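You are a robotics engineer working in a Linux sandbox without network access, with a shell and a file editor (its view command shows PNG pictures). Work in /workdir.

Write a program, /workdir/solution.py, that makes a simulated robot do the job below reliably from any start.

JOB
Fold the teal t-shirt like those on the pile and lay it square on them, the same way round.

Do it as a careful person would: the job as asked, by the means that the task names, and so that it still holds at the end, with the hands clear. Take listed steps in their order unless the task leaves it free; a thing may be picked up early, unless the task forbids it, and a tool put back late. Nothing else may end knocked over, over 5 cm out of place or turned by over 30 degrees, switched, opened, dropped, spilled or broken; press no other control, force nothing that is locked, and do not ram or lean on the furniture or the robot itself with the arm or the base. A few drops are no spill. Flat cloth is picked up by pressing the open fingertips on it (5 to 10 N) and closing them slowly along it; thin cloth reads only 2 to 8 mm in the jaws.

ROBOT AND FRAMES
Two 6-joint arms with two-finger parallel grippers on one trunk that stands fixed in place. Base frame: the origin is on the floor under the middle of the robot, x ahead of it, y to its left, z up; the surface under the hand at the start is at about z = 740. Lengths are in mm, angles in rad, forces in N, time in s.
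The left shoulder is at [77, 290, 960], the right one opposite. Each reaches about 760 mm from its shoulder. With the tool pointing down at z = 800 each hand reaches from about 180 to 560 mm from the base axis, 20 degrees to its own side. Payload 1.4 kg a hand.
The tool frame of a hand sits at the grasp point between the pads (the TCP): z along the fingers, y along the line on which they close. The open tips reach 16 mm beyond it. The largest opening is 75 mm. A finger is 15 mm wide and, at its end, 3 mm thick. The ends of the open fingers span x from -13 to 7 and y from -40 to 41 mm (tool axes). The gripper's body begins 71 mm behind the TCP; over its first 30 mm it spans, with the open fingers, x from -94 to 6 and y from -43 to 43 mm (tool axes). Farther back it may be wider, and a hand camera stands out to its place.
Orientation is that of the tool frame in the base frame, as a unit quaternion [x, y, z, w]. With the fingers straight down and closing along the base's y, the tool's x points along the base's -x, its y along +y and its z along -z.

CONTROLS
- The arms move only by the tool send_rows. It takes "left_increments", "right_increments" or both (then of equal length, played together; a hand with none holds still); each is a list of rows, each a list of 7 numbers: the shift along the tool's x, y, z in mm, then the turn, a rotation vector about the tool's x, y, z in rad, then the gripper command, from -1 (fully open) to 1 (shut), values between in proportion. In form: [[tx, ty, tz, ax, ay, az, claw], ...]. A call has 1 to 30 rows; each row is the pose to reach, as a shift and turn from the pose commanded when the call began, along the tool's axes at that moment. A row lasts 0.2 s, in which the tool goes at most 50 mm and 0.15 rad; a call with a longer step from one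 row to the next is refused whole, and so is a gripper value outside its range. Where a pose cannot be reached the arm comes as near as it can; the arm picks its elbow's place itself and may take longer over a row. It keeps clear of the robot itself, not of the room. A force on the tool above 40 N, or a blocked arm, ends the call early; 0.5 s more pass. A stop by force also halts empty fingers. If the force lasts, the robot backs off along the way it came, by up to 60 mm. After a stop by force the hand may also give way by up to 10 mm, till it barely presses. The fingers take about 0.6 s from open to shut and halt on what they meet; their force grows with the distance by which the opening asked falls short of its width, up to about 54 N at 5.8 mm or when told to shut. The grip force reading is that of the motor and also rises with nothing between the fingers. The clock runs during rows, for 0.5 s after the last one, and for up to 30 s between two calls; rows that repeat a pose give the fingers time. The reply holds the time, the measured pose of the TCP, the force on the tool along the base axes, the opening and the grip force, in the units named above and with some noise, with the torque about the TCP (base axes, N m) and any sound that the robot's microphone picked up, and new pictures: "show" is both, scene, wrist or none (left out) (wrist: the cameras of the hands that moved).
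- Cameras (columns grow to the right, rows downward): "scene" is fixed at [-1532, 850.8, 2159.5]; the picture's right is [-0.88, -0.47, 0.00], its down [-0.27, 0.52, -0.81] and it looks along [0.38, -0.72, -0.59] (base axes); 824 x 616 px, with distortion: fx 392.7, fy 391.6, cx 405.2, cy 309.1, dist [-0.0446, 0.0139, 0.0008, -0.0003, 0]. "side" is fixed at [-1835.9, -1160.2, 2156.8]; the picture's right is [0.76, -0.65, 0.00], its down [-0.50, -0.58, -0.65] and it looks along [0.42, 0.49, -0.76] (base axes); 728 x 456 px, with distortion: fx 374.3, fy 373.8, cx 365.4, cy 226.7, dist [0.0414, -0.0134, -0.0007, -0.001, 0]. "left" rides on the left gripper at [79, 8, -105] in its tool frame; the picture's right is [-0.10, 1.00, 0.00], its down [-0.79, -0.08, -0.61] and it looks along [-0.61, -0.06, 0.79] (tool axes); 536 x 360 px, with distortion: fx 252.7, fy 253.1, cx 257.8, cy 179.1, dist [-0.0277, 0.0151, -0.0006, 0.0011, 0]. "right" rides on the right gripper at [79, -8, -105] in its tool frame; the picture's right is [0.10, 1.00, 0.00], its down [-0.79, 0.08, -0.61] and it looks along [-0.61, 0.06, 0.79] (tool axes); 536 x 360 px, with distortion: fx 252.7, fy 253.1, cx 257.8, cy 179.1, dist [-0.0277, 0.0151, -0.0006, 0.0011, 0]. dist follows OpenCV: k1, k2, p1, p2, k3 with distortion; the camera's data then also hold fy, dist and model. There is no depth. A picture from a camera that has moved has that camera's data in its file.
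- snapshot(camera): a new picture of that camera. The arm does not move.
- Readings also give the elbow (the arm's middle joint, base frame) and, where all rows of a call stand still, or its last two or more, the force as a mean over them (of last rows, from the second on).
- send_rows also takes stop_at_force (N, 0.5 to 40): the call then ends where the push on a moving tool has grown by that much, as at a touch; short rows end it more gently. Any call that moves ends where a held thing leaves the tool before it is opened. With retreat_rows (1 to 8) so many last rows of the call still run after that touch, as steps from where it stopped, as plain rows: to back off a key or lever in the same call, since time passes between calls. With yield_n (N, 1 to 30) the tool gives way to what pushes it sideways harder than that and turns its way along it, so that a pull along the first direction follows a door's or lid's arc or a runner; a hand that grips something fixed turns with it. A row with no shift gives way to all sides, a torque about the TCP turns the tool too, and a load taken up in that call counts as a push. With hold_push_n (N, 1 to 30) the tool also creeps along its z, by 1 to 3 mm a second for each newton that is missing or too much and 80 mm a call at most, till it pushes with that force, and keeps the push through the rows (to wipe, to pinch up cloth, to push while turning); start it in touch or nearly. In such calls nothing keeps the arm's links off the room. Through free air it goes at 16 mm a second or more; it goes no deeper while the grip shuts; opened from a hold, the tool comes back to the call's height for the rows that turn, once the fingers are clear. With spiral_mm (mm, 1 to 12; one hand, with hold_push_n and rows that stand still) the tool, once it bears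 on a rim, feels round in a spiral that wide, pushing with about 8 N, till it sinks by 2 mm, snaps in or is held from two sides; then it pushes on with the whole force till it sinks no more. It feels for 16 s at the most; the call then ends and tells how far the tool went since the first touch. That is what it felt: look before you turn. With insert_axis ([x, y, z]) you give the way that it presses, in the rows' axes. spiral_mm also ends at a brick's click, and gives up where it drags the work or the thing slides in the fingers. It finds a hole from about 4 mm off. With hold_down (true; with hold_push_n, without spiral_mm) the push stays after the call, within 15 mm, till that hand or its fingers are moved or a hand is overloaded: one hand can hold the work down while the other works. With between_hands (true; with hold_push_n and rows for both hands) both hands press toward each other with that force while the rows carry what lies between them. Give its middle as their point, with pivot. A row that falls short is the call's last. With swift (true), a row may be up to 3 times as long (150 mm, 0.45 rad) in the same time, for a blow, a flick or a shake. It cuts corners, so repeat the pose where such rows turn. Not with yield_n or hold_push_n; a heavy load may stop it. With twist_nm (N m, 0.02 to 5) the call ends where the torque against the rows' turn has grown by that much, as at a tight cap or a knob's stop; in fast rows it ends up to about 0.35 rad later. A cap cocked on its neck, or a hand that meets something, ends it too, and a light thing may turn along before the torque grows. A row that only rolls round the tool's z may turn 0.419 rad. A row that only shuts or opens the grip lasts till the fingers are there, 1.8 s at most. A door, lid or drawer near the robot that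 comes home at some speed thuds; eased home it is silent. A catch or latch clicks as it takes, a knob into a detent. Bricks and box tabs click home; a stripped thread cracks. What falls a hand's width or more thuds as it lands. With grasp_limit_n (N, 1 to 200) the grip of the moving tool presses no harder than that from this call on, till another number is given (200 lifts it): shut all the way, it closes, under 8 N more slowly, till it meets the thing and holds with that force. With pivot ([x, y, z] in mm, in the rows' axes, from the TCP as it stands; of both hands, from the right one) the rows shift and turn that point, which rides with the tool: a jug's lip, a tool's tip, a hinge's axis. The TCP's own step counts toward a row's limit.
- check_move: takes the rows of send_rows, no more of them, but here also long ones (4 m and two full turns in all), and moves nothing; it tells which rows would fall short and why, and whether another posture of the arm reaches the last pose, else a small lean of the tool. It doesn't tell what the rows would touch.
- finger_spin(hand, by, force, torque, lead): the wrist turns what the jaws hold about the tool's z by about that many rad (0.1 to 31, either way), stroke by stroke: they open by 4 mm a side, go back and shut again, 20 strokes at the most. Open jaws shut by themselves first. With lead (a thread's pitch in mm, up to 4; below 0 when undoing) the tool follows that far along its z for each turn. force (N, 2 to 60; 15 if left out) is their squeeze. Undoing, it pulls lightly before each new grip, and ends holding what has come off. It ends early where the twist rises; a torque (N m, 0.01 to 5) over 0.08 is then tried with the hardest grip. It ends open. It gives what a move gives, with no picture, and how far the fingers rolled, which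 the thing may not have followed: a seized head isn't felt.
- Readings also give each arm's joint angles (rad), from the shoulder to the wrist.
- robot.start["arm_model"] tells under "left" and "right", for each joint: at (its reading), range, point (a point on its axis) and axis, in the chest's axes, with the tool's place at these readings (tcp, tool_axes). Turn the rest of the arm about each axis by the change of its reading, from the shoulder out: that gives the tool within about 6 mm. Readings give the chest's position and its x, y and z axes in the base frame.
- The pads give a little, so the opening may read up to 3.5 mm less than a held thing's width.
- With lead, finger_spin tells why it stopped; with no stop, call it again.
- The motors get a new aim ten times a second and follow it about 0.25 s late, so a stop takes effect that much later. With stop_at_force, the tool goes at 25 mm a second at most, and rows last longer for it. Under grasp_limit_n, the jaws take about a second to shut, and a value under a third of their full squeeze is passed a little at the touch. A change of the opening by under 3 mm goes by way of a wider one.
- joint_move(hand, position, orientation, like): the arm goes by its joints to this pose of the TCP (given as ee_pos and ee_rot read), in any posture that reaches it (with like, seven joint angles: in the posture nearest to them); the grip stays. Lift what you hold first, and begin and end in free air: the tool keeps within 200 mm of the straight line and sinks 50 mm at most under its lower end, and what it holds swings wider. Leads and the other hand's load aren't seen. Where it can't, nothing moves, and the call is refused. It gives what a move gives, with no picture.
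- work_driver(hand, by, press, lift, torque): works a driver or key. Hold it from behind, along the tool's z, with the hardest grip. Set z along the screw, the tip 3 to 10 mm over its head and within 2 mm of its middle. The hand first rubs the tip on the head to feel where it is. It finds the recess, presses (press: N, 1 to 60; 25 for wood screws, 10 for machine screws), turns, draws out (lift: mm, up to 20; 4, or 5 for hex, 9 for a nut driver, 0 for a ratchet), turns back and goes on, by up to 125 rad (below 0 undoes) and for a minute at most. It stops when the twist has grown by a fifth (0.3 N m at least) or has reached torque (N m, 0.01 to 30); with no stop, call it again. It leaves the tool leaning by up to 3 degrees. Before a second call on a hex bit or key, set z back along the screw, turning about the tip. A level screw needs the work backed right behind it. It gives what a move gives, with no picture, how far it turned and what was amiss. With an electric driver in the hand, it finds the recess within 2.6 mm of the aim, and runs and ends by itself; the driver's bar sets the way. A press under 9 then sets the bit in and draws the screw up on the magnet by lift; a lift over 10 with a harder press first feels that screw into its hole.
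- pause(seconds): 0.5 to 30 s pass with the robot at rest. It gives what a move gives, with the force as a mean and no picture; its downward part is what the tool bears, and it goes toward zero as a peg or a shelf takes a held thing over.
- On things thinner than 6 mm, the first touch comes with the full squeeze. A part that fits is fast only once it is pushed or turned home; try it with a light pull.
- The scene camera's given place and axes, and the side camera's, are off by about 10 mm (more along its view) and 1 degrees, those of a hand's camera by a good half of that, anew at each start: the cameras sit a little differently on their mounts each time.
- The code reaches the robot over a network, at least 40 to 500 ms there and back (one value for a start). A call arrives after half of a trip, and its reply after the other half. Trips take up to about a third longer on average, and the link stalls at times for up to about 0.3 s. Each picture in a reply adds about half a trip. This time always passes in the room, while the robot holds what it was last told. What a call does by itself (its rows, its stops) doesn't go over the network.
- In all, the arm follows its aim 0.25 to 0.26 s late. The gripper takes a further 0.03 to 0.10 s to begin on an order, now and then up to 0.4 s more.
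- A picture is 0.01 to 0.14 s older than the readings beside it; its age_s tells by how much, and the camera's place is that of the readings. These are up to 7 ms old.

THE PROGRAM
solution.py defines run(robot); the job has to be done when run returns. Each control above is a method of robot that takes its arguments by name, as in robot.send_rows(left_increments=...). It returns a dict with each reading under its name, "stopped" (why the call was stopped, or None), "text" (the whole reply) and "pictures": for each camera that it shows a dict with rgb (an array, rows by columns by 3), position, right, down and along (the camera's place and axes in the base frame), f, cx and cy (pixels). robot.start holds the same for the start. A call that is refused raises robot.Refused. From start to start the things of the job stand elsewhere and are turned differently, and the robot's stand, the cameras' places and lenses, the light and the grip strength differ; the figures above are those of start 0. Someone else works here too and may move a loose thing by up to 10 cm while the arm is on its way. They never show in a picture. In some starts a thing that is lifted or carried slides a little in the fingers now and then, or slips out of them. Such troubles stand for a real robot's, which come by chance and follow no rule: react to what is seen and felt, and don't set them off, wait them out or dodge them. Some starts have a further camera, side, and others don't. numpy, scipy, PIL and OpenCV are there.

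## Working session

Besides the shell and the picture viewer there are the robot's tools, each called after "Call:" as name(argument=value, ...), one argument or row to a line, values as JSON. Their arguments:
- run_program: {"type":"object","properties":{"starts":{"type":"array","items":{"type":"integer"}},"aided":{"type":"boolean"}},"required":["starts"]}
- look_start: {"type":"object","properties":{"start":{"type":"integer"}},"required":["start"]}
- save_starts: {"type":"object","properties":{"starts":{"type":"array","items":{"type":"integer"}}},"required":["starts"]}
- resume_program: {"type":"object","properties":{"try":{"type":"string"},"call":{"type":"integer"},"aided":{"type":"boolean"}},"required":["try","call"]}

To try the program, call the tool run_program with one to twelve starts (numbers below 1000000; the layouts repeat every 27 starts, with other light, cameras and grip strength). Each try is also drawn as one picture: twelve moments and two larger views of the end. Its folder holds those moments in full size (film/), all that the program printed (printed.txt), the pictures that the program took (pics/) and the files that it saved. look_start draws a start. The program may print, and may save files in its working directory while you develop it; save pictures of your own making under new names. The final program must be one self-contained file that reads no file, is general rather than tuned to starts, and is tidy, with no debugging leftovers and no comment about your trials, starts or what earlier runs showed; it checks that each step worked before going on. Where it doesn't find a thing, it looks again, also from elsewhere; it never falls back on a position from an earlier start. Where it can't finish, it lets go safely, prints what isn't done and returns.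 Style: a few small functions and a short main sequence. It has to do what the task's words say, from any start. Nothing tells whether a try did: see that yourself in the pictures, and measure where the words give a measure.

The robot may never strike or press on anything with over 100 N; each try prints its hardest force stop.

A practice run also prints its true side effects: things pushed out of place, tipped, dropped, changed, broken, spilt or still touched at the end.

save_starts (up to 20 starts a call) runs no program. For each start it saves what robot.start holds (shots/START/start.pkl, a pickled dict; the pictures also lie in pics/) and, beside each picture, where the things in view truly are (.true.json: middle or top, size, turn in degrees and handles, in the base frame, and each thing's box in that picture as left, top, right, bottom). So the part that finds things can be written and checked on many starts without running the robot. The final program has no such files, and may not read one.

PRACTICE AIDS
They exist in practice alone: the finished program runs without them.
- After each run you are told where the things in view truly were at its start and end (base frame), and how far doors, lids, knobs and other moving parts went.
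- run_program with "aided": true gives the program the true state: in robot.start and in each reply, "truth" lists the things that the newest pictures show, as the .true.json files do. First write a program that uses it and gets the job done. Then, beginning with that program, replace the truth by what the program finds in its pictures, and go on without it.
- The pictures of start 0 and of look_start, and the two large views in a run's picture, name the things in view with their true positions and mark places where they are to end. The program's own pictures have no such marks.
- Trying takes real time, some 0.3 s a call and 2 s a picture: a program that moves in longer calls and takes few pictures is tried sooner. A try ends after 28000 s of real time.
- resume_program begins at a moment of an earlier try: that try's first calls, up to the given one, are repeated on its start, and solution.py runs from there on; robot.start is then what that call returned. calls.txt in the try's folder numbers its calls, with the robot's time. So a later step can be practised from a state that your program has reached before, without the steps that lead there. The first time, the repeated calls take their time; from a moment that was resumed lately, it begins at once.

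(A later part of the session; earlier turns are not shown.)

```bash
cd /workdir && ls && wc -l src/*.py && cat src/a_head.py src/b_arms.py
```

```text
__pycache__
dev
pics
runs
shots
solution.py
src
start0
  108 src/a_head.py
  175 src/b_arms.py
  139 src/c_see.py
  110 src/d_find.py
  156 src/e_fold.py
  112 src/f_stack.py
  800 total
"""Folds the teal t-shirt like those on the pile and lays it square on them."""
from collections import namedtuple
from contextlib import suppress

import cv2
import numpy as np
from scipy.ndimage import gaussian_filter1d, map_coordinates
from scipy.optimize import least_squares
from scipy.spatial.transform import Rotation

TABLE = 740.0       # height of the work top, mm
TIP = 16.0          # the fingertips lie this far beyond the TCP
OPEN = 75.0         # widest opening of the jaws
PILE_TOP = 62.0     # height of the pile above the table
WORK_X = 228.0      # the hem lies this far ahead while the shirt is folded
UP = np.array([0.0, 0.0, 1.0])

# Half outlines as (along, across) in mm: the flat shirt from its hem, a folded one from its middle.
SHIRT_HALF = [(0, 166.5), (262, 166), (249, 203), (334, 257), (346.5, 252.5), (377.5, 200),
              (404, 150), (435, 70), (448, 52.5), (437, 30), (432, 0)]
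FOLDED_HALF = [(-110, 0), (-109, 70), (-100, 85), (0, 90), (83, 92), (97, 68), (110, 49),
               (100, 28), (96, 0)]

Pose = namedtuple("Pose", "tip axes gap")       # fingertips' middle, tool axes, opening
Camera = namedtuple("Camera", "matrix dist axes place")
View = namedtuple("View", "hand joints picture")


class Trouble(Exception):
    """A step that did not work."""


# ---------------------------------------------------------------- geometry

def turn(vector):
    """Rotation matrix of a rotation vector."""
    return cv2.Rodrigues(np.asarray(vector, float))[0]


def turn_between(a, b):
    """Rotation vector that takes the axes a to the axes b."""
    return Rotation.from_matrix(b @ a.T).as_rotvec()


def heading(degrees):
    return np.array([np.cos(np.radians(degrees)), np.sin(np.radians(degrees)), 0.0])


def pointing(yaw, lean=0.0, toward=None):
    """Tool axes: fingers down and turned by yaw, then with the tips leaning toward a heading."""
    tilt = np.radians(lean) * np.cross(heading(yaw if toward is None else toward), UP)
    return turn(tilt) @ turn(np.radians(yaw) * UP) @ np.diag([-1.0, 1.0, -1.0])


def tilted(yaw, ahead=0.0, leftward=0.0, roll=0.0):
    """Tool axes with the tips leaning ahead and to the left of a heading, rolled anticlockwise."""
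    toward = yaw + np.degrees(np.arctan2(leftward, ahead))
    return pointing(yaw + roll, np.hypot(ahead, leftward), toward)


def raised(pose, by, gap=None):
    return Pose(pose.tip + by * UP, pose.axes, pose.gap if gap is None else gap)


class Frame(namedtuple("Frame", "x y yaw")):
    """Where a thing lies: its origin and the heading of its collar."""

    def at(self, along, across, height=0.0):
        origin = np.array([self.x, self.y, TABLE + height])
        return origin + along * heading(self.yaw) + across * heading(self.yaw + 90)

    def local(self, points):
        axes = np.array([heading(self.yaw)[:2], heading(self.yaw + 90)[:2]])
        return (np.asarray(points)[..., :2] - [self.x, self.y]) @ axes.T


def joined(left, right):
    """A whole outline from its two halves."""
    right = np.array(right, float)
    return np.vstack([left, right[right[:, 1] > 0][::-1] * [1, -1]])


class Shirt(namedtuple("Shirt", "frame spread width start", defaults=((1, -1), 186.0, 0.0))):
    """The shirt on the table: its frame, the sides that are still spread out (1 left, -1 right),
    its width between the side folds, and how far along its near end lies."""

    def outline(self):
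        folded = [(self.start, self.width / 2), (422, self.width / 2)] + SHIRT_HALF[-4:]
        return joined(*(SHIRT_HALF if side in self.spread else folded for side in (1, -1)))

    def beyond(self, points):
        return outside(self.frame.local(points), self.outline())


def outside(points, outline):
    """Signed distance of points from an outline, positive outside it."""
    side = np.roll(outline, -1, 0) - outline
    offset = points[:, None] - outline
    share = np.clip((offset * side).sum(2) / (side * side).sum(1), 0, 1)
    distance = np.linalg.norm(offset - share[..., None] * side, axis=2).min(1)
    spans = (offset[..., 1] > 0) != (offset[..., 1] > side[:, 1])
    left = (side[:, 0] * offset[..., 1] - side[:, 1] * offset[..., 0]) * side[:, 1] > 0
    return np.where((spans & left).sum(1) % 2, -distance, distance)


SHIRT = joined(SHIRT_HALF, SHIRT_HALF)
FOLDED = joined(FOLDED_HALF, FOLDED_HALF)


# ---------------------------------------------------------------- arms

class Hand:
    """One arm: its kinematics, its calibration and the pose that it was last given."""
    JOINTS = [0, 1, 3, 4, 5, 6]
    FRICTION_LAG = np.radians([0.35, 1.2, 1.0, 0.8, 0.7, 0.7])

    def __init__(self, start, side):
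        model = start["arm_model"][side]
        chest, origin = np.array(start["chest axes"]).T, np.array(start["chest position"])
        self.side, self.sign = side, 1 if side == "left" else -1
        self.zero, self.range, points, axes = (
            np.array(model[key])[self.JOINTS] for key in ("at", "range", "point", "axis"))
        self.points, self.hinges = points @ chest.T + origin, axes @ chest.T
        self.tcp = chest @ model["tcp"] + origin
        self.tool = Rotation.from_matrix(chest @ np.array(model["tool_axes"]).T).as_matrix()
        self.offset = np.zeros(6)       # true joint angles less the read ones
        self.mount = np.zeros(6)        # turn and shift of the camera on its mount
        self.gap = OPEN
        self.taken_at = None            # where it last pinched the cloth
        self.restart(start)

    def restart(self, reply):
        """Takes the measured pose for the commanded one."""
        self.joints, self.lead = self.read_joints(reply), np.zeros(6)
        self.sent = self.forward(self.joints)[:2]

    def read_joints(self, reply):
        return np.array(reply[self.side + "_joint angles"])[self.JOINTS]

    def forward(self, joints):
        """TCP, tool axes, and the joints' points and axes."""
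        spin, shift, points, hinges = np.eye(3), np.zeros(3), [], []
        for point, hinge, angle in zip(self.points, self.hinges, joints - self.zero):
            points.append(spin @ point + shift)
            hinges.append(spin @ hinge)
            spin = spin @ turn(hinge * angle)
            shift = points[-1] - spin @ point
        return spin @ self.tcp + shift, spin @ self.tool, np.array(points), np.array(hinges)

    def pose_at(self, joints):
        tcp, axes = self.forward(joints + self.offset)[:2]
        return Pose(tcp + TIP * axes[:, 2], axes, self.gap)

    @property
    def pose(self):
        return self.pose_at(self.joints)

    def solve(self, pose, joints=None, margin=0.04):
        """The joint readings that truly give a pose, and by how much they miss it."""
        joints = self.joints if joints is None else joints
        low, high = self.range[:, 0] + margin, self.range[:, 1] - margin
        low[2], high[2] = 0.48, high[2] - 0.1       # the elbow stays well bent
        for _ in range(40):
            tcp, axes, points, hinges = self.forward(joints + self.offset)
            tip = tcp + TIP * axes[:, 2]
            miss = np.r_[pose.tip - tip, 100 * turn_between(axes, pose.axes)]
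            slopes = np.vstack([np.cross(hinges, tip - points).T, 100 * hinges.T])
            for _ in range(2):
                step = np.linalg.solve(slopes.T @ slopes + 30 * np.eye(6), slopes.T @ miss)
                slopes[:, ((joints <= low) & (step < 0)) | ((joints >= high) & (step > 0))] = 0
            longest = np.abs(step).max()
            joints = np.clip(joints + step * min(1, 0.3 / (longest + 1e-9)), low, high)
            if longest < 5e-4:
                break
        return joints, np.linalg.norm(miss)

    def reaching(self, tip, axes, gap, hinge=None):
        """A pose at this point, leaning about the hinge no more than it must to be within reach."""
        tip, leans = np.array(tip, float), np.arange(0, 66, 3)
        if hinge is None:
            hinge = np.cross(tip - self.points[0], UP)
        else:
            leans = sorted([*leans, *-leans[1:]], key=abs)
        for lean in np.radians(leans):
            pose = Pose(tip, turn(lean * hinge / np.linalg.norm(hinge)) @ axes, gap)
            joints, miss = self.solve(pose, self.zero, 0.1)
            if miss < 1 and joints[2] > 0.95:
                return pose
        raise Trouble(f"the {self.side} hand does not reach {np.round(tip)}")

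    def command(self, pose):
        """The pose to send for a true one: calibrated, and led so as to overcome friction."""
        joints = self.solve(pose)[0]
        self.lead = np.clip(self.lead + 4 * (joints - self.joints),
                            -self.FRICTION_LAG, self.FRICTION_LAG)
        self.joints, self.gap = joints, pose.gap
        return (*self.forward(joints + self.lead)[:2], pose.gap)

    def camera(self, view):
        """The camera of a view, where it truly was."""
        picture = view.picture
        read_tcp, read_axes = self.forward(view.joints)[:2]
        tcp, axes = self.forward(view.joints + self.offset)[:2]
        looks = np.array([picture["right"], picture["down"], picture["along"]]).T
        place = read_axes.T @ (picture["position"] - read_tcp) + self.mount[3:]
        matrix = np.array([[picture["f"], 0, picture["cx"]],
                           [0, picture.get("fy", picture["f"]), picture["cy"]], [0, 0, 1]])
        return Camera(matrix, np.array(picture.get("dist", np.zeros(5)), float),
                      axes @ turn(self.mount[:3]) @ read_axes.T @ looks, tcp + axes @ place)


def between(a, b, share):
    return Pose(a[0] + share * (b[0] - a[0]), turn(share * turn_between(a[1], b[1])) @ a[1],
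                a[2] + share * (b[2] - a[2]))


def rows_needed(a, b, step, spin):
    return int(np.ceil(max(np.linalg.norm(b[0] - a[0]) / step,
                           np.linalg.norm(turn_between(a[1], b[1])) / spin, 1e-6)))


class Arms:
    """Moves the two hands together through true poses."""

    def __init__(self, robot):
        self.robot, self.reply = robot, robot.start
        self.left, self.right = Hand(robot.start, "left"), Hand(robot.start, "right")
        self.hands = (self.left, self.right)

    def move(self, routes, step=32.0, rows=1, rest=0, look=False):
        """Leads each hand through its list of poses, `step` mm a row; returns its views if asked."""
        last = {hand: hand.pose for hand in routes}
        sent = {hand: [(*hand.sent, hand.gap)] for hand in routes}
        for goals in zip(*routes.values()):
            goals = dict(zip(routes, goals))
            count = max(rows, *(rows_needed(last[h], goals[h], step, 0.11) for h in routes))
            for k in range(1, count + 1):
                aims = {h: h.command(between(last[h], goals[h], k / count)) for h in routes}
                parts = max(rows_needed(sent[h][-1], aims[h], 48, 0.145) for h in routes)
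                for hand, path in sent.items():
                    path += [between(path[-1], aims[hand], (n + 1) / parts) for n in range(parts)]
            last = goals
        paths = {hand: path[1:] + path[-1:] * rest for hand, path in sent.items()}
        total = len(next(iter(paths.values())))
        for first in range(0, total, 30):
            self.send({hand: path[first:first + 30] for hand, path in paths.items()},
                      "wrist" if look and first + 30 >= total else "none")
        return self.views(routes) if look else None

    def send(self, paths, show):
        rows = {}
        for hand, path in paths.items():
            tcp, axes = hand.sent
            rows[hand.side + "_increments"] = [
                [*(axes.T @ (p - tcp)).tolist(), *(axes.T @ turn_between(axes, r)).tolist(),
                 float(np.clip(1 - 2 * gap / OPEN, -1, 1))] for p, r, gap in path]
            hand.sent = path[-1][:2]
        self.reply = self.robot.send_rows(show=show, **rows)
        if self.reply["stopped"] or "out of reach" in self.reply["text"]:
            for hand in paths:
                hand.restart(self.reply)
            raise Trouble(self.reply["stopped"] or "a hand could not get where it had to")

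    def views(self, hands):
        return [View(hand, hand.read_joints(self.reply), self.reply["pictures"][hand.side])
                for hand in hands]

    def settle(self):
        """Ties the robot's own aim to the pose that was last given; in free air only."""
        for hand in self.hands:
            with suppress(self.robot.Refused):
                self.reply = self.robot.joint_move(
                    hand=hand.side, position=hand.sent[0].tolist(),
                    orientation=Rotation.from_matrix(hand.sent[1]).as_quat().tolist())

    def other(self, hand):
        return self.right if hand is self.left else self.left

    def push(self, hand):
        return self.reply[hand.side + "_wrist_force"][2]

    def holds(self, hand):
        return hand.gap == 0 and self.reply[hand.side + "_gripper_width"] > 0.8
```

```bash
cd /workdir && cat src/c_see.py src/d_find.py
```

```text
# ---------------------------------------------------------------- seeing

def tealness(rgb):
    smooth = cv2.GaussianBlur(rgb.astype(np.float32), (0, 0), 0.8)
    return (smooth[..., 1] - smooth[..., 0]) / (smooth[..., 1] + smooth[..., 0] + 10)


def cloth_mask(rgb):
    return cv2.morphologyEx((tealness(rgb) > 0.12).astype(np.uint8), cv2.MORPH_OPEN, np.ones((3, 3)))


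def cloth_edges(rgb):
    """For each teal patch, the sub-pixel points where it meets the bright table."""
    red, steps, patches = rgb[..., 0].astype(np.float32), np.arange(-5, 5.1, 0.5), []
    for contour in cv2.findContours(cloth_mask(rgb), cv2.RETR_EXTERNAL, cv2.CHAIN_APPROX_NONE)[0]:
        if len(contour) < 60:
            continue
        line = gaussian_filter1d(contour[:, 0].astype(float), 2, axis=0, mode="wrap")
        normal = (np.roll(line, -1, 0) - np.roll(line, 1, 0))[:, ::-1] * [-1, 1]
        normal /= np.linalg.norm(normal, axis=1, keepdims=True) + 1e-9
        probes = line[:, None] + normal[:, None] * steps[:, None]
        level = map_coordinates(red, [probes[..., 1], probes[..., 0]], order=1, mode="nearest")
        inner, outer = level[:, :3].mean(1), level[:, -4:].mean(1)
        dark = np.clip((outer[:, None] - level) / np.maximum(outer - inner, 1)[:, None], 0, 1)
        lit = np.where(line[:, 1] < 0.37 * len(red), 45, 90)    # lower down, dim may be a finger
        clear = ((outer > 1.7 * inner) & (outer > lit) & (line > 6).all(1)
                 & (line < [red.shape[1] - 7, red.shape[0] - 7]).all(1))
        if clear.sum() > 12:
            patches.append((line + normal * (0.5 * dark.sum(1) - 5.25)[:, None])[clear])
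    return patches


def rays(camera, pixels):
    """Lines of sight through pixels, in the camera's axes."""
    flat = cv2.undistortPoints(np.asarray(pixels, float).reshape(-1, 1, 2), camera.matrix, camera.dist)
    return np.c_[flat[:, 0], np.ones(len(flat))]


def on_level(camera, sights, height):
    """Where lines of sight meet the level `height` above the table."""
    sights = sights @ camera.axes.T
    return camera.place + sights * ((TABLE + height - camera.place[2]) / np.minimum(sights[:, 2:], -0.05))


def pixels_of(camera, points):
    local = (np.asarray(points, float) - camera.place) @ camera.axes
    flat = local[..., :2] / np.maximum(local[..., 2:], 1e-3)
    square = np.minimum((flat ** 2).sum(-1, keepdims=True), 4)
    flat = flat * (1 + camera.dist[0] * square + camera.dist[1] * square ** 2)
    return flat * np.diag(camera.matrix)[:2] + camera.matrix[:2, 2]


def fingertips(views):
    """Pixels of the two open fingertips: the tops of what is dark grey in all of a hand's views."""
    dark = np.all([(tealness(v.picture["rgb"]) < 0.08) & (v.picture["rgb"].max(2) < 110)
                   for v in views], axis=0)
    dark = np.argwhere(cv2.morphologyEx(dark.astype(np.uint8), cv2.MORPH_OPEN, np.ones((3, 3))))[:, ::-1]
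    hand, tips = views[0].hand, []
    pose = hand.pose_at(views[0].joints)
    for side in (-1, 1):
        expected = pixels_of(hand.camera(views[0]), pose.tip + side * 40 * pose.axes[:, 1])
        near = dark[(np.abs(dark - expected) < 55).all(1)]
        if not len(near):
            raise Trouble("the fingers do not show in the hand's camera")
        top = near[:, 1].min()
        tips.append((near[near[:, 1] <= top + 2, 0].mean(), top - 0.5))
    return np.array(tips)


def thinned(points, most):
    return points[np.linspace(0, len(points) - 1, min(most, len(points))).astype(int)]


def edge_sights(view, wanted, height, most=60):
    """Lines of sight to the edges of those teal patches whose points on the level are `wanted`."""
    camera = view.hand.camera(view)
    patches = [rays(camera, patch) for patch in cloth_edges(view.picture["rgb"])]
    patches = [p for p in patches if wanted(on_level(camera, p, height))]
    return thinned(np.vstack(patches), most) if patches else np.zeros((0, 3))


def guess_shirt(views):
    """The flat shirt's rough place: where its outline best meets the teal edges."""
    points = thinned(np.vstack([on_level(v.hand.camera(v), edge_sights(v, len, 3), 3) for v in views]), 200)
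    points = points[np.linalg.norm(points[:, :2], axis=1) < 1000]
    if len(points) < 40:
        return None
    middle = np.median(points, axis=0)
    fits = []
    for yaw in range(0, 360, 30):
        for aside in (0, 150):
            origin = middle - 240 * heading(yaw) + aside * heading(90)
            fits.append(least_squares(lambda x: outside(Frame(*x).local(points), SHIRT), [*origin[:2], yaw],
                                      loss="cauchy", f_scale=25, max_nfev=15))
    x, y, yaw = min(fits, key=lambda fit: fit.cost).x
    return Frame(x, y, (yaw + 180) % 360 - 180)


def shirt_sights(view, shirt, slack):
    return edge_sights(view, lambda p: np.median(outside(shirt.local(p), SHIRT)) < slack, 3)


def outline_misses(view, sights, shirt):
    camera = view.hand.camera(view)
    points = on_level(camera, sights, 3)
    return outside(shirt.local(points), SHIRT) * 300 / np.linalg.norm(points - camera.place, axis=1)


def calibrate(hands, views, shirt):
    """Fits the joints' offsets, the cameras' mounts and the shirt's place to all the views.

    Returns the shirt's frame and the worst view's miss in mm."""
    scale = np.r_[[0.045] * 6, [0.01] * 3, [7.0] * 3]
    own = {hand: [v for v in views if v.hand is hand] for hand in hands}
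    tips = {hand: rays(hand.camera(own[hand][0]), fingertips(own[hand])) for hand in hands}
    sights = [shirt_sights(view, shirt, 60) for view in views]

    def misses(x, spread):
        terms = [x[:24]]
        for hand, part in zip(hands, x[:24].reshape(2, 12)):
            hand.offset, hand.mount = np.split(part * scale, 2)
            view = own[hand][-1]
            camera, pose = hand.camera(view), hand.pose_at(view.joints)
            place, ways = (camera.place - pose.tip) @ pose.axes, tips[hand] @ camera.axes.T @ pose.axes
            found = (place - ways * place[2] / ways[:, 2:])[:, :2]
            terms.append(2 * (found - [[2.5, -40.3], [2.5, 40.3]]).ravel())
            terms.append((pose.tip - TIP * pose.axes[:, 2] - hand.forward(view.joints)[0]) / 6)
        edge = np.concatenate([outline_misses(v, s, Frame(*x[24:])) for v, s in zip(views, sights)])
        return np.concatenate(terms + [np.sign(edge) * np.sqrt(np.log1p((edge / spread) ** 2))])

    x = np.r_[np.zeros(24), shirt]
    for spread in (25, 6, 2):
        x = least_squares(misses, x, args=(spread,), max_nfev=10).x
    misses(x, 2)
    shirt = Frame(*x[24:])
    return shirt, max(np.median(np.abs(outline_misses(v, s, shirt))) if len(s) > 20 else np.inf
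                      for v, s in zip(views, sights))



def survey(arms):
    """Looks at the flat shirt from several sides and calibrates the arms on it."""
    middle, others = 40.0, [220.0, -140.0, 40.0]
    while others:
        views = []
        for x, y, yaw, lean in ((330, 150, 0, 0), (390, 240, 45, 0), (420, 270, 90, 10)):
            views += arms.move({h: [h.reaching([x, middle + h.sign * y, 935], pointing(-h.sign * yaw, lean), OPEN)]
                                for h in arms.hands}, rest=2, look=True)
        middle, frame = others.pop(0), guess_shirt(views)
        if frame is not None:
            frame, miss = calibrate(arms.hands, views, frame)
            if miss < 2.5:
                return Shirt(frame)
            middle = np.clip(frame.at(220, 0)[1], -140, 220)
    raise Trouble("no flat teal shirt is to be seen")


def edge_points(view, height, wanted=len, most=150):
    """The edges of the wanted teal patches, put on the level `height` above the table."""
    return on_level(view.hand.camera(view), edge_sights(view, wanted, height, most), height)


def fitted(misses, guess, spreads=(20, 3)):
    """Robust least squares from coarse to fine; returns the values and their misses."""
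    for spread in spreads:
        fit = least_squares(misses, guess, loss="cauchy", f_scale=spread, max_nfev=25)
        guess = fit.x
    return fit.x, np.abs(fit.fun)


def overview(arms, shirt):
    """The shirt's edge points from two views, from each those on the side that faces the camera."""
    frame, middle, kept = shirt.frame, 220 + shirt.start / 3, []
    poses = {h: [h.reaching(frame.at(middle - h.sign * 40, h.sign * 175, 190),
                            pointing(frame.yaw - h.sign * 90), OPEN)] for h in arms.hands}
    for view in arms.move(poses, rest=2, look=True):
        points = edge_points(view, 3 if view.hand.sign in shirt.spread else 6,
                             lambda p: np.percentile(shirt.beyond(p), 30) < 45, 300)
        kept.append(points[view.hand.sign * frame.local(points)[:, 1] > -15])
    return thinned(np.vstack(kept), 300)


def locate(arms, shirt):
    """Finds the shirt anew, and checks that it is folded as far as it is thought to be."""
    def placed(x):
        return Shirt(Frame(*x[:3]), shirt.spread, *x[3:])

    known = np.array([*shirt.frame, shirt.width, shirt.start])
    guess = known
    for _ in range(3):
        points = overview(arms, placed(guess))
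        if len(points) < 80:
            guess = known + [60, 0, 0, 0, 0]
            continue
        x, miss = fitted(lambda x: np.r_[placed(x).beyond(points), (x - known)[3:] / 4], guess, (50, 15, 3))
        found, moved, guess = placed(x), np.linalg.norm((x - guess)[:2]), x
        if np.median(miss) < 4.5 and moved < 40:
            loose = ~np.isin(np.sign(found.frame.local(points)[:, 1]), shirt.spread) & (found.beyond(points) > 35)
            if loose.sum() > 12 or np.abs(x - known)[3:].max() > 45:
                raise Trouble("a fold is not where it should be")
            return found
        if np.linalg.norm((x - known)[:2]) > 160:
            guess = known
    raise Trouble("the shirt does not lie as expected")


def edge_shift(view, shirt, spot, height):
    """By how much the cloth's edges round a spot lie off where they are thought to be."""
    points = edge_points(view, height, most=1000)
    points = thinned(points[np.linalg.norm(points - spot, axis=1) < 75], 120)
    if len(points) >= 30:
        shift, miss = fitted(lambda x: np.r_[shirt.beyond(points[:, :2] - x), 0.5 * x], [0.0, 0.0])
        if np.median(miss) < 5 and np.linalg.norm(shift) < 30:
            return np.r_[shift, 0]
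    raise Trouble("the cloth's edge is not under the hand")


def fit_pile(points, guesses):
    """The pile's frame that brings the most points onto its outline, and their number."""
    fits = [fitted(lambda x: outside(Frame(*x).local(points), FOLDED), guess) for guess in guesses]
    (x, y, yaw), miss = min(fits, key=lambda fit: np.log1p((fit[1] / 3) ** 2).sum())
    return Frame(x, y, (yaw + 180) % 360 - 180), (miss < 5).sum()


def over_pile(hand, pile, roll, height):
    """A pose from which the hand's camera sees the whole pile from above."""
    side, yaw = np.sign(roll), np.clip(pile.yaw * np.sign(roll), -40, 8) * np.sign(roll)
    return hand.reaching(pile.at(-5, side * 22, height), tilted(yaw, 0, -side * 20, roll), OPEN, heading(yaw - 90))


def find_pile(arms, shirt):
    """The hand on the pile's side, and the pile's frame."""
    def seen(hand, pose):
        view = arms.move({hand: [pose]}, rest=2, look=True)[0]
        points = edge_points(view, 48, lambda p: np.median(shirt.beyond(p)) > 90 and np.ptp(p, axis=0).max() < 400)
        if len(points) < 60:
            return None
        middle = (points.min(0) + points.max(0)) / 2
        pile, count = fit_pile(points, [(*middle[:2], yaw) for yaw in range(0, 360, 45)])
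        return pile if count > 0.6 * len(points) else None

    for hand, x, y in [(h, x, y) for x, y in ((380, 480), (330, 600), (450, 380)) for h in arms.hands[::-1]]:
        roll = -hand.sign * 90
        pile = seen(hand, hand.reaching([x, hand.sign * y, 990], pointing(roll), OPEN))
        pile = pile and seen(hand, over_pile(hand, pile, roll, 250))
        if pile:
            return hand, pile
    raise Trouble("the pile is not to be seen")
```

```bash
cd /workdir && cat src/e_fold.py src/f_stack.py; cat dev/mk.sh dev/harness.py dev/hooks.py
```

```text
# ---------------------------------------------------------------- gripping

def press(arms, poses, force=7.0):
    """Lowers the fingertips till they bear on the table; returns how deep each hand is aimed."""
    depth = {hand: 2.0 for hand in poses}
    for _ in range(6):
        arms.move({h: [raised(poses[h], -depth[h])] for h in poses}, step=14, rest=1)
        lacking = {h: force - arms.push(h) for h in poses if force - arms.push(h) > 2}
        if not lacking:
            return depth
        for hand in lacking:
            depth[hand] += min(lacking[hand] + 1, 7)
    raise Trouble("the fingers did not find the table")


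def check_grips(arms, hands):
    if not all(arms.holds(hand) for hand in hands):
        raise Trouble("the cloth is not in the fingers")


def take_edge(arms, shirt, grips, span=45.0, bite=36.0, height=3.0):
    """Pinches the cloth across its edge: one finger comes down beside it, the other on it.

    `grips` gives each hand's pose at the edge and the way into the cloth. Returns by how much
    each hand found the edge shifted."""
    shift = {hand: 0.0 for hand in grips}

    def at(hand, gap, inside):
        pose, inward = grips[hand]
        slope = abs(pose.axes[2, 1])
        way = inward * np.sqrt(1 - slope ** 2) + slope * UP
        return Pose(pose.tip + shift[hand] + inside * inward + gap / 2 * way, pose.axes, gap)

    views = arms.move({h: [raised(at(h, span, -9), 40 + height)] for h in grips}, rest=2, look=True)
    shift.update({v.hand: edge_shift(v, shirt, grips[v.hand][0].tip, height) for v in views})
    arms.move({h: [raised(at(h, span, -9), 20)] for h in grips})
    depth = press(arms, {h: at(h, span, -9) for h in grips})
    for hand in grips:
        hand.taken_at = at(hand, 0, bite - 8)
    arms.move({h: [raised(at(h, 0, bite), -depth[h])] for h in grips}, rows=6, rest=1)
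    check_grips(arms, grips)
    return shift


def swing(arms, routes, step):
    """Carries a flap over. If a hand loses it past the top, the other still lays it down."""
    try:
        arms.move(routes, step)
    except Trouble:
        arms.move({hand: route[-2:] for hand, route in routes.items()}, step)


def brush_off(hand, way):
    """The poses that let a flap go and stroke its end flat in the direction `way`."""
    return [Pose(hand.pose.tip + ahead * way + up * UP, hand.pose.axes, 24)
            for ahead, up in ((8, 9), (36, 9), (38, 50))]


def let_go(arms):
    """Lays back whatever is held, opens the hands and takes them up and apart."""
    held = [hand for hand in arms.hands if arms.holds(hand) and hand.taken_at is not None]
    with suppress(Trouble):
        if held:
            arms.move({h: [between(h.pose, raised(h.taken_at, 60), 0.5), raised(h.taken_at, 10)] for h in held}, 20)
    for lift, rows in ((8, 3), (70, 1)):
        with suppress(Trouble):
            arms.move({h: [raised(h.pose, lift * (h.pose.tip[2] < 900), max(h.gap, 24))] for h in arms.hands}, rows=rows)
    for hand in sorted(arms.hands, key=lambda h: -h.pose.tip[0]):
        with suppress(Trouble):
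            arms.move({hand: [Pose(np.array([350, hand.sign * 190, 920.0]), pointing(0), OPEN)]})
    arms.settle()


# ---------------------------------------------------------------- the steps

def draw_out(arms, shirt):
    """Slides the shirt away from the trunk by its shoulders, if its hem is too near to fold."""
    frame = shirt.frame
    if frame.x > WORK_X - 12:
        return shirt
    way = np.array([WORK_X - frame.x, 0, 0])
    ends = {h: h.reaching(frame.at(385, h.sign * 120) + way, pointing(0), 20) for h in arms.hands}
    spots = {h: pose._replace(tip=pose.tip - way) for h, pose in ends.items()}
    arms.move({h: [raised(spots[h], 70), raised(spots[h], 22)] for h in spots})
    depth = press(arms, spots)
    arms.move({h: [raised(ends[h], -depth[h])] for h in ends}, step=12, rest=1)
    arms.move({h: [raised(ends[h], 15), raised(ends[h], 60)] for h in ends})
    shirt = locate(arms, shirt._replace(frame=frame._replace(x=WORK_X)))
    if shirt.frame.x < WORK_X - 20:
        raise Trouble("the shirt did not slide")
    return shirt


def fold_side(arms, shirt):
    """Folds a side in with its sleeve: the hand of that side takes the cuff, the other reaches
    across for the hem's corner. The first fold also draws the shirt squarely before the robot."""
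    frame = shirt.frame
    side = min(shirt.spread, key=lambda s: frame.at(0, s * 166) @ [-0.5, s, 0])
    near, far = arms.hands[::side]
    goal = Frame(WORK_X, 25 * side, 0) if len(shirt.spread) == 2 else frame
    along = {near: 330, far: 28 + max(0, 208 - frame.at(28, side * 150)[0])}
    edge, crease, shift = {near: 254.5, far: 166}, {near: 95, far: 91}, {near: 0.0, far: 0.0}

    def at(hand, frame, across, height, lean, roll=0.0):
        tip = frame.at(along[hand], side * across, height) + shift[hand]
        back = np.interp(tip[0], [205, 255], [-16, -9]) if hand is far else 0
        return hand.reaching(tip, tilted(frame.yaw, back, side * lean, side * roll), 0)

    def swung(hand, frame, angle):
        out, up, _ = (edge[hand] - 30 - crease[hand]) * heading(angle)
        share = angle / 180
        lean, roll = (36, 0) if hand is far else (-14 * share, 10 - 35 * share)
        return at(hand, frame, crease[hand] + out, 8 + 0.8 * up + 10 * share, lean, roll)

    hem, cuff = at(far, frame, edge[far], 0, -6), at(near, frame, edge[near], 0, -6, 10)
    arms.move({near: [Pose(np.array([430, side * 400, 920.0]), pointing(0), 45)],
               far: [Pose(np.array([310, hem.tip[1] - side * 70, 820.0]), hem.axes, 45)]})
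    shift.update(take_edge(arms, shirt, {far: (hem, heading(frame.yaw - side * 90))}))
    arms.move({far: [raised(far.pose, 18), at(far, frame, edge[far] - 38, 14, 36)]})
    arms.move({near: [raised(cuff, 130, 45)]})
    shift.update(take_edge(arms, shirt, {near: (cuff, heading(frame.yaw - side * 80))}))
    partway = Frame(*(0.7 * np.array(frame) + 0.3 * np.array(goal)))
    arms.move({h: [swung(h, frame, 12), swung(h, partway, 26), swung(h, goal, 26), swung(h, goal, 50),
                   swung(h, goal, 70)] for h in along}, step=20)
    check_grips(arms, along)
    swing(arms, {h: [swung(h, goal, angle) for angle in (90, 110, 125, 140, 155, 170, 180)] for h in along}, 25)
    arms.move({h: [raised(h.pose, 3, 24)] for h in along}, rows=3)
    arms.move({far: [far.pose._replace(tip=far.pose.tip - 50 * far.pose.axes[:, 2]),
                     Pose(np.array([320, -side * 170, 860.0]), pointing(0), OPEN)]})
    arms.move({near: brush_off(near, heading(goal.yaw - side * 90))}, step=16)
    return locate(arms, shirt._replace(frame=goal, spread=tuple(s for s in shirt.spread if s != side)))


def fold_in_half(arms, shirt):
    """Takes the hem in both hands and lays it just short of the collar."""
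    frame, hem, landing = shirt.frame, shirt.start, 418

    def at(hand, along, height):
        return hand.reaching(frame.at(along, hand.sign * 62, height),
                             tilted(frame.yaw, 0, -hand.sign * 28, -hand.sign * 90), 0)

    def swung(hand, angle):
        back, up, _ = ((landing - hem) / 2 - 30) * heading(angle)
        return at(hand, (landing + hem) / 2 - back, 10 + 0.75 * up + 24 * angle / 180)

    grips = {h: (at(h, hem, 0), heading(frame.yaw)) for h in arms.hands}
    arms.move({h: [Pose(pose.tip + [70, h.sign * 20, 90], pose.axes, 45)] for h, (pose, _) in grips.items()})
    take_edge(arms, shirt, grips, height=6)
    arms.move({h: [swung(h, angle) for angle in (5, 20, 40, 60, 80, 100)] for h in grips}, step=28)
    check_grips(arms, grips)
    swing(arms, {h: [swung(h, angle) for angle in (120, 140, 160, 170, 180)] for h in grips}, 28)
    arms.move({h: [raised(h.pose, 3, 24)] for h in grips}, rows=3)
    arms.move({h: brush_off(h, heading(frame.yaw)) for h in grips}, step=16)
    return locate(arms, shirt._replace(start=(landing + hem) / 2 + 10))


SPAN, TILT, BITE, HELD = 75, 10, 35, 37


def hang_up(arms, hand, shirt):
    """Takes the folded shirt by the middle of its last fold and lifts it till it hangs free."""
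    frame = shirt.frame

    def at(along, height, lean):
        return hand.reaching(frame.at(shirt.start + along, 0, height),
                             tilted(frame.yaw, lean, 0, -hand.sign * 90), 0, heading(frame.yaw - 90))

    other = arms.other(hand)
    arms.move({hand: [raised(at(0, 0, TILT), 150, SPAN)],
               other: [Pose(np.array([400, other.sign * 260, 920.0]), pointing(hand.sign * 45), OPEN)]})
    take_edge(arms, shirt, {hand: (at(0, 0, TILT), heading(frame.yaw))}, SPAN, BITE, 12)
    arms.move({hand: [at(BITE + 5, 25, TILT)]}, step=20)
    check_grips(arms, [hand])
    arms.move({hand: [at(55, 100, TILT), at(70, 170, TILT / 2), at(50, 245, 0)]})
    hand.taken_at = None


def on_pile(hand, pile, along, height, lean=0.0, gap=0.0):
    """A pose over the pile's middle line; near the trunk the hand leans away from it."""
    tip = pile.at(along, 0, PILE_TOP + height)
    tip[0] = max(tip[0], 188)
    lean = min(lean, np.interp(tip[0], [180, 200, 220, 290], [-20, -5, 7, 30]))
    return hand.reaching(tip, tilted(pile.yaw, lean, 0, hand.sign * 90), gap, heading(pile.yaw - 90))


def carry_over(arms, hand, yaw, pile):
    """Turns the hanging shirt half round on its way to behind the pile; returns where the pile is now."""
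    start, end, route = hand.pose.tip, on_pile(hand, pile, 185, 212).tip, []
    for share in (0.25, 0.5, 0.75):
        tip = start + (end - start) * [share, share, min(1, 3 * share)] - [50 * np.sin(np.pi * share), 0, 0]
        route.append(hand.reaching(tip, pointing(yaw + share * (pile.yaw - yaw) + hand.sign * (180 * share - 90)), 0))
    for along in (185, 90, 240):
        view = arms.move({hand: route + [on_pile(hand, pile, along, 212)]}, look=True)[0]
        check_grips(arms, [hand])
        points, route = edge_points(view, 48, most=400), []
        points = points[pile.local(points)[:, 0] < along - 30]
        if (np.abs(outside(pile.local(points), FOLDED)) < 8).sum() > max(25, 0.4 * len(points)):
            return pile
        if len(points) > 40:
            moved, count = fit_pile(points, [np.add(pile, [x, y, 0]) for x in (-50, 50) for y in (-50, 50)])
            if count > 0.6 * len(points) and abs(moved.yaw - pile.yaw) < 30:
                return moved
    return pile


def lay_down(arms, hand, pile):
    """Lets the shirt down behind the pile and draws it over the far edge, so that it comes to lie flat."""
    end = HELD - 110
    arms.move({hand: [on_pile(hand, pile, 185, 212), on_pile(hand, pile, 185, 155), on_pile(hand, pile, 120, 145),
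                      on_pile(hand, pile, 60, 125, 10)]}, step=24)
    with suppress(Trouble):
        arms.move({hand: [on_pile(hand, pile, 5, 95, 20), on_pile(hand, pile, end + 42, 60, 30),
                          on_pile(hand, pile, end + 14, 28, 30), on_pile(hand, pile, end, 15, 30)]}, step=18)
    arms.move({hand: [raised(hand.pose, 2, 30)]}, rows=3)
    with suppress(Trouble):
        arms.move({hand: [on_pile(hand, pile, end - 25, 40, 30, 30), on_pile(hand, pile, end - 25, 70, 20, 30)]}, step=14)
    arms.move({hand: [on_pile(hand, pile, end + 10, 140, 0, 40)]})


def check_stack(arms, hand, pile):
    """Sees to it that nothing hangs over the pile and that the print lies uppermost in its middle."""
    view = arms.move({hand: [over_pile(hand, pile, hand.sign * 90, 300)]}, rest=2, look=True)[0]
    rim = edge_points(view, PILE_TOP + 8, lambda p: np.median(outside(pile.local(p), FOLDED)) < 60)
    rgb, camera = view.picture["rgb"], hand.camera(view)
    pale = np.argwhere((cloth_mask(rgb) == 0) & (rgb.min(2) > 1.2 * np.median(rgb[cloth_mask(rgb) > 0, 1])))
    marks = pile.local(on_level(camera, rays(camera, pale[::2, ::-1]), PILE_TOP + 25))
    marks = marks[outside(marks, FOLDED) < -20]
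    if len(rim) < 40 or np.percentile(outside(pile.local(rim), FOLDED), 90) > 35:
        raise Trouble("the shirt hangs over the pile's edge")
    if len(marks) < 60 or abs(marks[:, 1].mean()) > 30:
        raise Trouble("the print does not lie uppermost in the middle of the pile")


def stack(arms, shirt):
    """Turns the folded shirt print up and lays it on the pile."""
    hand, pile = find_pile(arms, shirt)
    hang_up(arms, hand, shirt)
    pile = carry_over(arms, hand, shirt.frame.yaw, pile)
    lay_down(arms, hand, pile)
    return hand, pile


def attempt(arms, step, shirt):
    """Does a step; where it fails, lets go, finds the shirt again and repeats it."""
    for _ in range(3):
        try:
            return step(arms, shirt)
        except Trouble as trouble:
            print(f"Trying again: {trouble}.")
            let_go(arms)
            shirt = locate(arms, shirt)
    return step(arms, shirt)


def run(robot):
    arms = Arms(robot)
    undone = "the shirt is not folded and not on the pile"
    try:
        shirt = survey(arms)
        for step in (draw_out, fold_side, fold_side, fold_in_half):
            shirt = attempt(arms, step, shirt)
        undone = "the shirt is folded but does not lie square on the pile"
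        check_stack(arms, *attempt(arms, stack, shirt))
    except (Trouble, robot.Refused) as trouble:
        let_go(arms)
        print(f"Not done: {undone} ({trouble}).")
#!/bin/bash
cd /workdir; cat src/[a-f]_*.py dev/harness.py dev/hooks.py "$@" > solution.py; python3 -m py_compile solution.py; date

import pickle, time, os
np.set_printoptions(precision=1, suppress=True, linewidth=200)
def log(*a):
    with open('log.txt', 'a') as f: print(*a, file=f)
class Spy:
    def __init__(s, robot, n=0): s.r, s.n, s.start, s.last, s.Refused = robot, n, robot.start, robot.start, getattr(robot, 'Refused', KeyError)
    def __getattr__(s, k):
        def f(**kw):
            t = time.time(); r = getattr(s.r, k)(**kw); s.n += 1
            if 'clock' in r: s.last = r
            extra = [l for l in r['text'].split('\n') if not l.startswith(('left_', 'right_', 'chest', 'clock')) and 'joints allow' not in l]
            log(f"[{s.n}] {k} t={r.get('clock')} real {time.time()-t:.0f}", *[f"{h[0]}:{r[h+'_ee_pos']} F{r[h+'_wrist_force']} w{r[h+'_gripper_width']}" for h in ('left', 'right') if h + '_increments' in kw and 'clock' in r], *extra)
            return r
        return f
def measured(arms, hand): return hand.pose_at(hand.read_joints(arms.reply))
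Arms.measured = measured
def state(arms, tag=''):
    log('   ', tag, *[f"{h.side[0]} aim {h.pose.tip} err {arms.measured(h).tip - h.pose.tip} rot {np.degrees(turn_between(h.pose.axes, arms.measured(h).axes))}" for h in arms.hands])
def truth(arms):
    for t in arms.robot.last.get('truth', []):
        if t['name'] == 'teal t-shirt': log('    truth', {k: v for k, v in t.items() if k not in ('box', 'name')})
def mark(arms, name, **kw):
    pickle.dump(dict(hands=[h.__dict__ for h in arms.hands], n=arms.robot.n, **{k: tuple(v) if isinstance(v, Frame) else v for k, v in kw.items()}), open(f'mark_{name}.pkl', 'wb'))
    log('MARK', name, 'call', arms.robot.n)
def resume(robot, path):
    d = pickle.load(open(path, 'rb')); arms = Arms.__new__(Arms)
    arms.robot, arms.reply = Spy(robot, d['n']), robot.start
    arms.hands = arms.left, arms.right = Hand.__new__(Hand), Hand.__new__(Hand)
    for h, v in zip(arms.hands, d['hands']): h.__dict__.update(v)
    for h in arms.hands:
        arms.reply = arms.robot.joint_move(hand=h.side, position=h.sent[0].tolist(), orientation=Rotation.from_matrix(h.sent[1]).as_quat().tolist())
    state(arms, 'resumed')
    return arms, d
NSHOT = [0]
def keep(views, name):
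    for v in views:
        NSHOT[0] += 1
        pickle.dump((tuple(v.hand.camera(v)), v.picture['rgb'], v.hand.side), open(f'v{NSHOT[0]:02d}_{name}_{v.hand.side[0]}.pkl', 'wb'))
        cv2.imwrite(f'v{NSHOT[0]:02d}_{name}_{v.hand.side[0]}.png', v.picture['rgb'][..., ::-1])
    return views
def which(robot):
    """development only: tells the practice starts of one layout apart"""
    import glob
    key = int(robot.start['pictures']['left']['rgb'][::7, ::7].astype(int).sum()); best = []
    for f in glob.glob('/workdir/shots/*/start.pkl'):
        a = pickle.load(open(f, 'rb'))['pictures']['left']['rgb']
        best.append((np.abs(a.astype(int) - robot.start['pictures']['left']['rgb']).mean(), int(f.split('/')[-2])))
    log('start is', min(best)); return min(best)[1]

_run = globals().get('run')
def print(*a, **k):
    import builtins
    builtins.print(*a, **k)
    if 'file' not in k: log('!', *a)
def main(robot): _run(Spy(robot))
def run(robot):
    import traceback
    try: main(robot)
    except Exception: log(traceback.format_exc()[-1500:])
def bones(hand, joints):
    tcp, axes, p, _ = hand.forward(joints)
    chain = [p[1], p[2], p[3], p[4], p[5], tcp - 85 * axes[:, 2] - 45 * axes[:, 0], tcp]
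    pts = [a + t * (b - a) for a, b in zip(chain, chain[1:]) for t in np.linspace(0, 1, 12)]
    return np.array(pts)
def apart(L, jl, R, jr):
    d = np.linalg.norm(bones(L, jl)[:, None] - bones(R, jr), axis=2); i, j = np.unravel_index(d.argmin(), d.shape)
    return round(d.min()), round(i / 12, 1), round(j / 12, 1)
import sys
def brief(x):
    if isinstance(x, dict): return {getattr(k, 'side', k)[0]: brief(v) for k, v in x.items()}
    if isinstance(x, Frame): return str(np.array(x))
    if isinstance(x, Hand): return x.side
    if isinstance(x, tuple): return [brief(v) for v in x]
    if isinstance(x, np.ndarray): return str(x) if x.size < 7 else 'miss' + str(np.percentile(x, [50, 90, 100]))
    return round(float(x), 1) if isinstance(x, (float, np.floating)) else x
def traced(name):
    f = globals()[name]
    def g(*a, **k):
        log('>', name)
        try: r = f(*a, **k)
        except Trouble as t: log('<!', name, t); raise
        finally:
            if name in ('locate', 'survey', 'check_stack'): truth(a[0])
        log('<', name, brief(r))
        return r
    globals()[name] = g
def caller():
    f = sys._getframe(2)
    while f.f_code.co_name in ('move', 'move_', 'overview', 'g', 'seen'): f = f.f_back
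    return f.f_code.co_name
_fitted = fitted
def fitted(*a, **k):
    r = _fitted(*a, **k)
    if caller() != 'fit_pile': log('    fit', caller(), brief(r))
    return r
_views, _move = Arms.views, Arms.move
Arms.views = lambda self, hands: keep(_views(self, hands), caller())
def move_(self, routes, *a, **k):
    try: return _move(self, routes, *a, **k)
    finally:
        a = apart(self.left, self.left.joints, self.right, self.right.joints)
        log('      ', caller(), *[f"{h.side[0]} aim {h.pose.tip} err {self.measured(h).tip - h.pose.tip}" for h in routes], *(['apart', a[0], float(a[1]), float(a[2])] if a[0] < 170 else []))
Arms.move = move_
for n in ('survey', 'locate', 'find_pile', 'press', 'take_edge', 'draw_out', 'fold_side', 'fold_in_half', 'hang_up', 'carry_over', 'lay_down', 'check_stack', 'let_go'): traced(n)
```

```bash
cd /workdir && sed -i 's/other.sign \* 260, 920.0/other.sign * 390, 920.0/' src/f_stack.py && cat dev/dry.py && K="[21,3,23,0]" timeout 500 python3 dev/dry.py 2>&1 | tail -40
```

```text
# kinematic dry run of the motions on all layouts, with ideal perception
import pickle,sys,json,glob
src=''.join(open(f).read() for f in sorted(glob.glob('/workdir/src/[a-f]_*.py')))+open('/workdir/dev/harness.py').read()+''.join(open(f).read() for f in sys.argv[1:])
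exec(src)
st=pickle.load(open('/workdir/shots/0/start.pkl','rb'))
def layout(k):
    T={}
    for f in glob.glob(f'/workdir/shots/{k}/**/*.true.json',recursive=True):
        j=json.load(open(f))
        for t in (j if isinstance(j,list) else j.get('things',[])): T.setdefault(t['name'],[]).append(t)
    c=np.array(T['teal t-shirt'][0]['corners'])[:,:2]; h=c[np.argsort(c[:,0])[:2]]; h=h[np.argsort(h[:,1])]; d=h[1]-h[0]
    p=max(T['folded teal t-shirt'],key=lambda t:t['centre'][2])
    return Frame(*(h.mean(0)-[8,0]),np.degrees(np.arctan2(-d[0],d[1]))),Frame(p['centre'][0]-10,p['centre'][1],p['yaw']+90)
NOTES={}
def note(what,val,low=True):
    f=sys._getframe(2)
    while f.f_code.co_name in('move','<dictcomp>','command_','send'): f=f.f_back
    key=(what,f.f_code.co_name,f.f_lineno-0)
    NOTES[key]=(min if low else max)(NOTES.get(key,val),val)
_cmd=Hand.command
def command_(self,pose):
    j,e=self.solve(pose)
    if e>8: note('miss',round(e),False)
    if e>4 and os.environ.get('V'): print('  ',self.side,pose.tip.round(),j.round(2).tolist(),round(e))
    r=_cmd(self,pose)
    a=apart(A.left,A.left.joints,A.right,A.right.joints)
    if a[0]<160 and min(a[1:])<5: note('apart',a[0])
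    return r
Hand.command=command_
Arms.send=lambda self,paths,show:[setattr(h,'sent',p[-1][:2]) for h,p in paths.items()]
Arms.views=lambda self,hands:[View(h,None,None) for h in hands]
Arms.push=lambda s,h:7; Arms.holds=lambda s,h:True
edge_shift=lambda *a:np.zeros(3)
log=lambda *a,**k:None
def print(*a,**k):
    import builtins; builtins.print(*a,**k)
def edge_points(view,height,wanted=None,most=0):
    p=np.array([PILE.at(*q) for q in FOLDED]); return np.vstack([p+t*(np.roll(p,1,0)-p) for t in np.linspace(0,1,8)])
def locate(arms,s): overview(arms,s); return s
fit_pile=lambda p,g:(PILE,999)
def check_stack(arms,hand,pile): arms.move({hand: [over_pile(hand, pile, hand.sign * 90, 300)]})
def survey(arms):
    global A; A=arms
    for x, y, yaw, lean in ((330, 150, 0, 0), (390, 240, 45, 0), (420, 270, 90, 10)):
        arms.move({h: [h.reaching([x, h.sign * y + 40, 935.0], pointing(-h.sign * yaw, lean), OPEN)] for h in arms.hands})
    return Shirt(SH)
class Rb: start=st
import os
for k in eval(os.environ.get('K','range(27)')):
    SH,PILE=layout(k); NOTES.clear(); which=lambda r:k
    try: main(Rb); r=''
    except Trouble as t: r=t
    print(k,np.array(SH).round(),np.array(PILE).round(),r,' '.join(f'{a[0]}:{a[1]}:{a[2]}={v}' for a,v in NOTES.items()))
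21 [226. -35.   7.] [ 441. -473.  -17.]  
3 [250.  86.   6.] [ 459. -346.  -14.]  
23 [202.  84.  12.] [ 271. -313.   -3.]  
0 [199.  70.  -6.] [ 400. -393.   18.]  
```

```bash
cd /workdir && dev/mk.sh
```

```text
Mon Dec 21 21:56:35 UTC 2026
```

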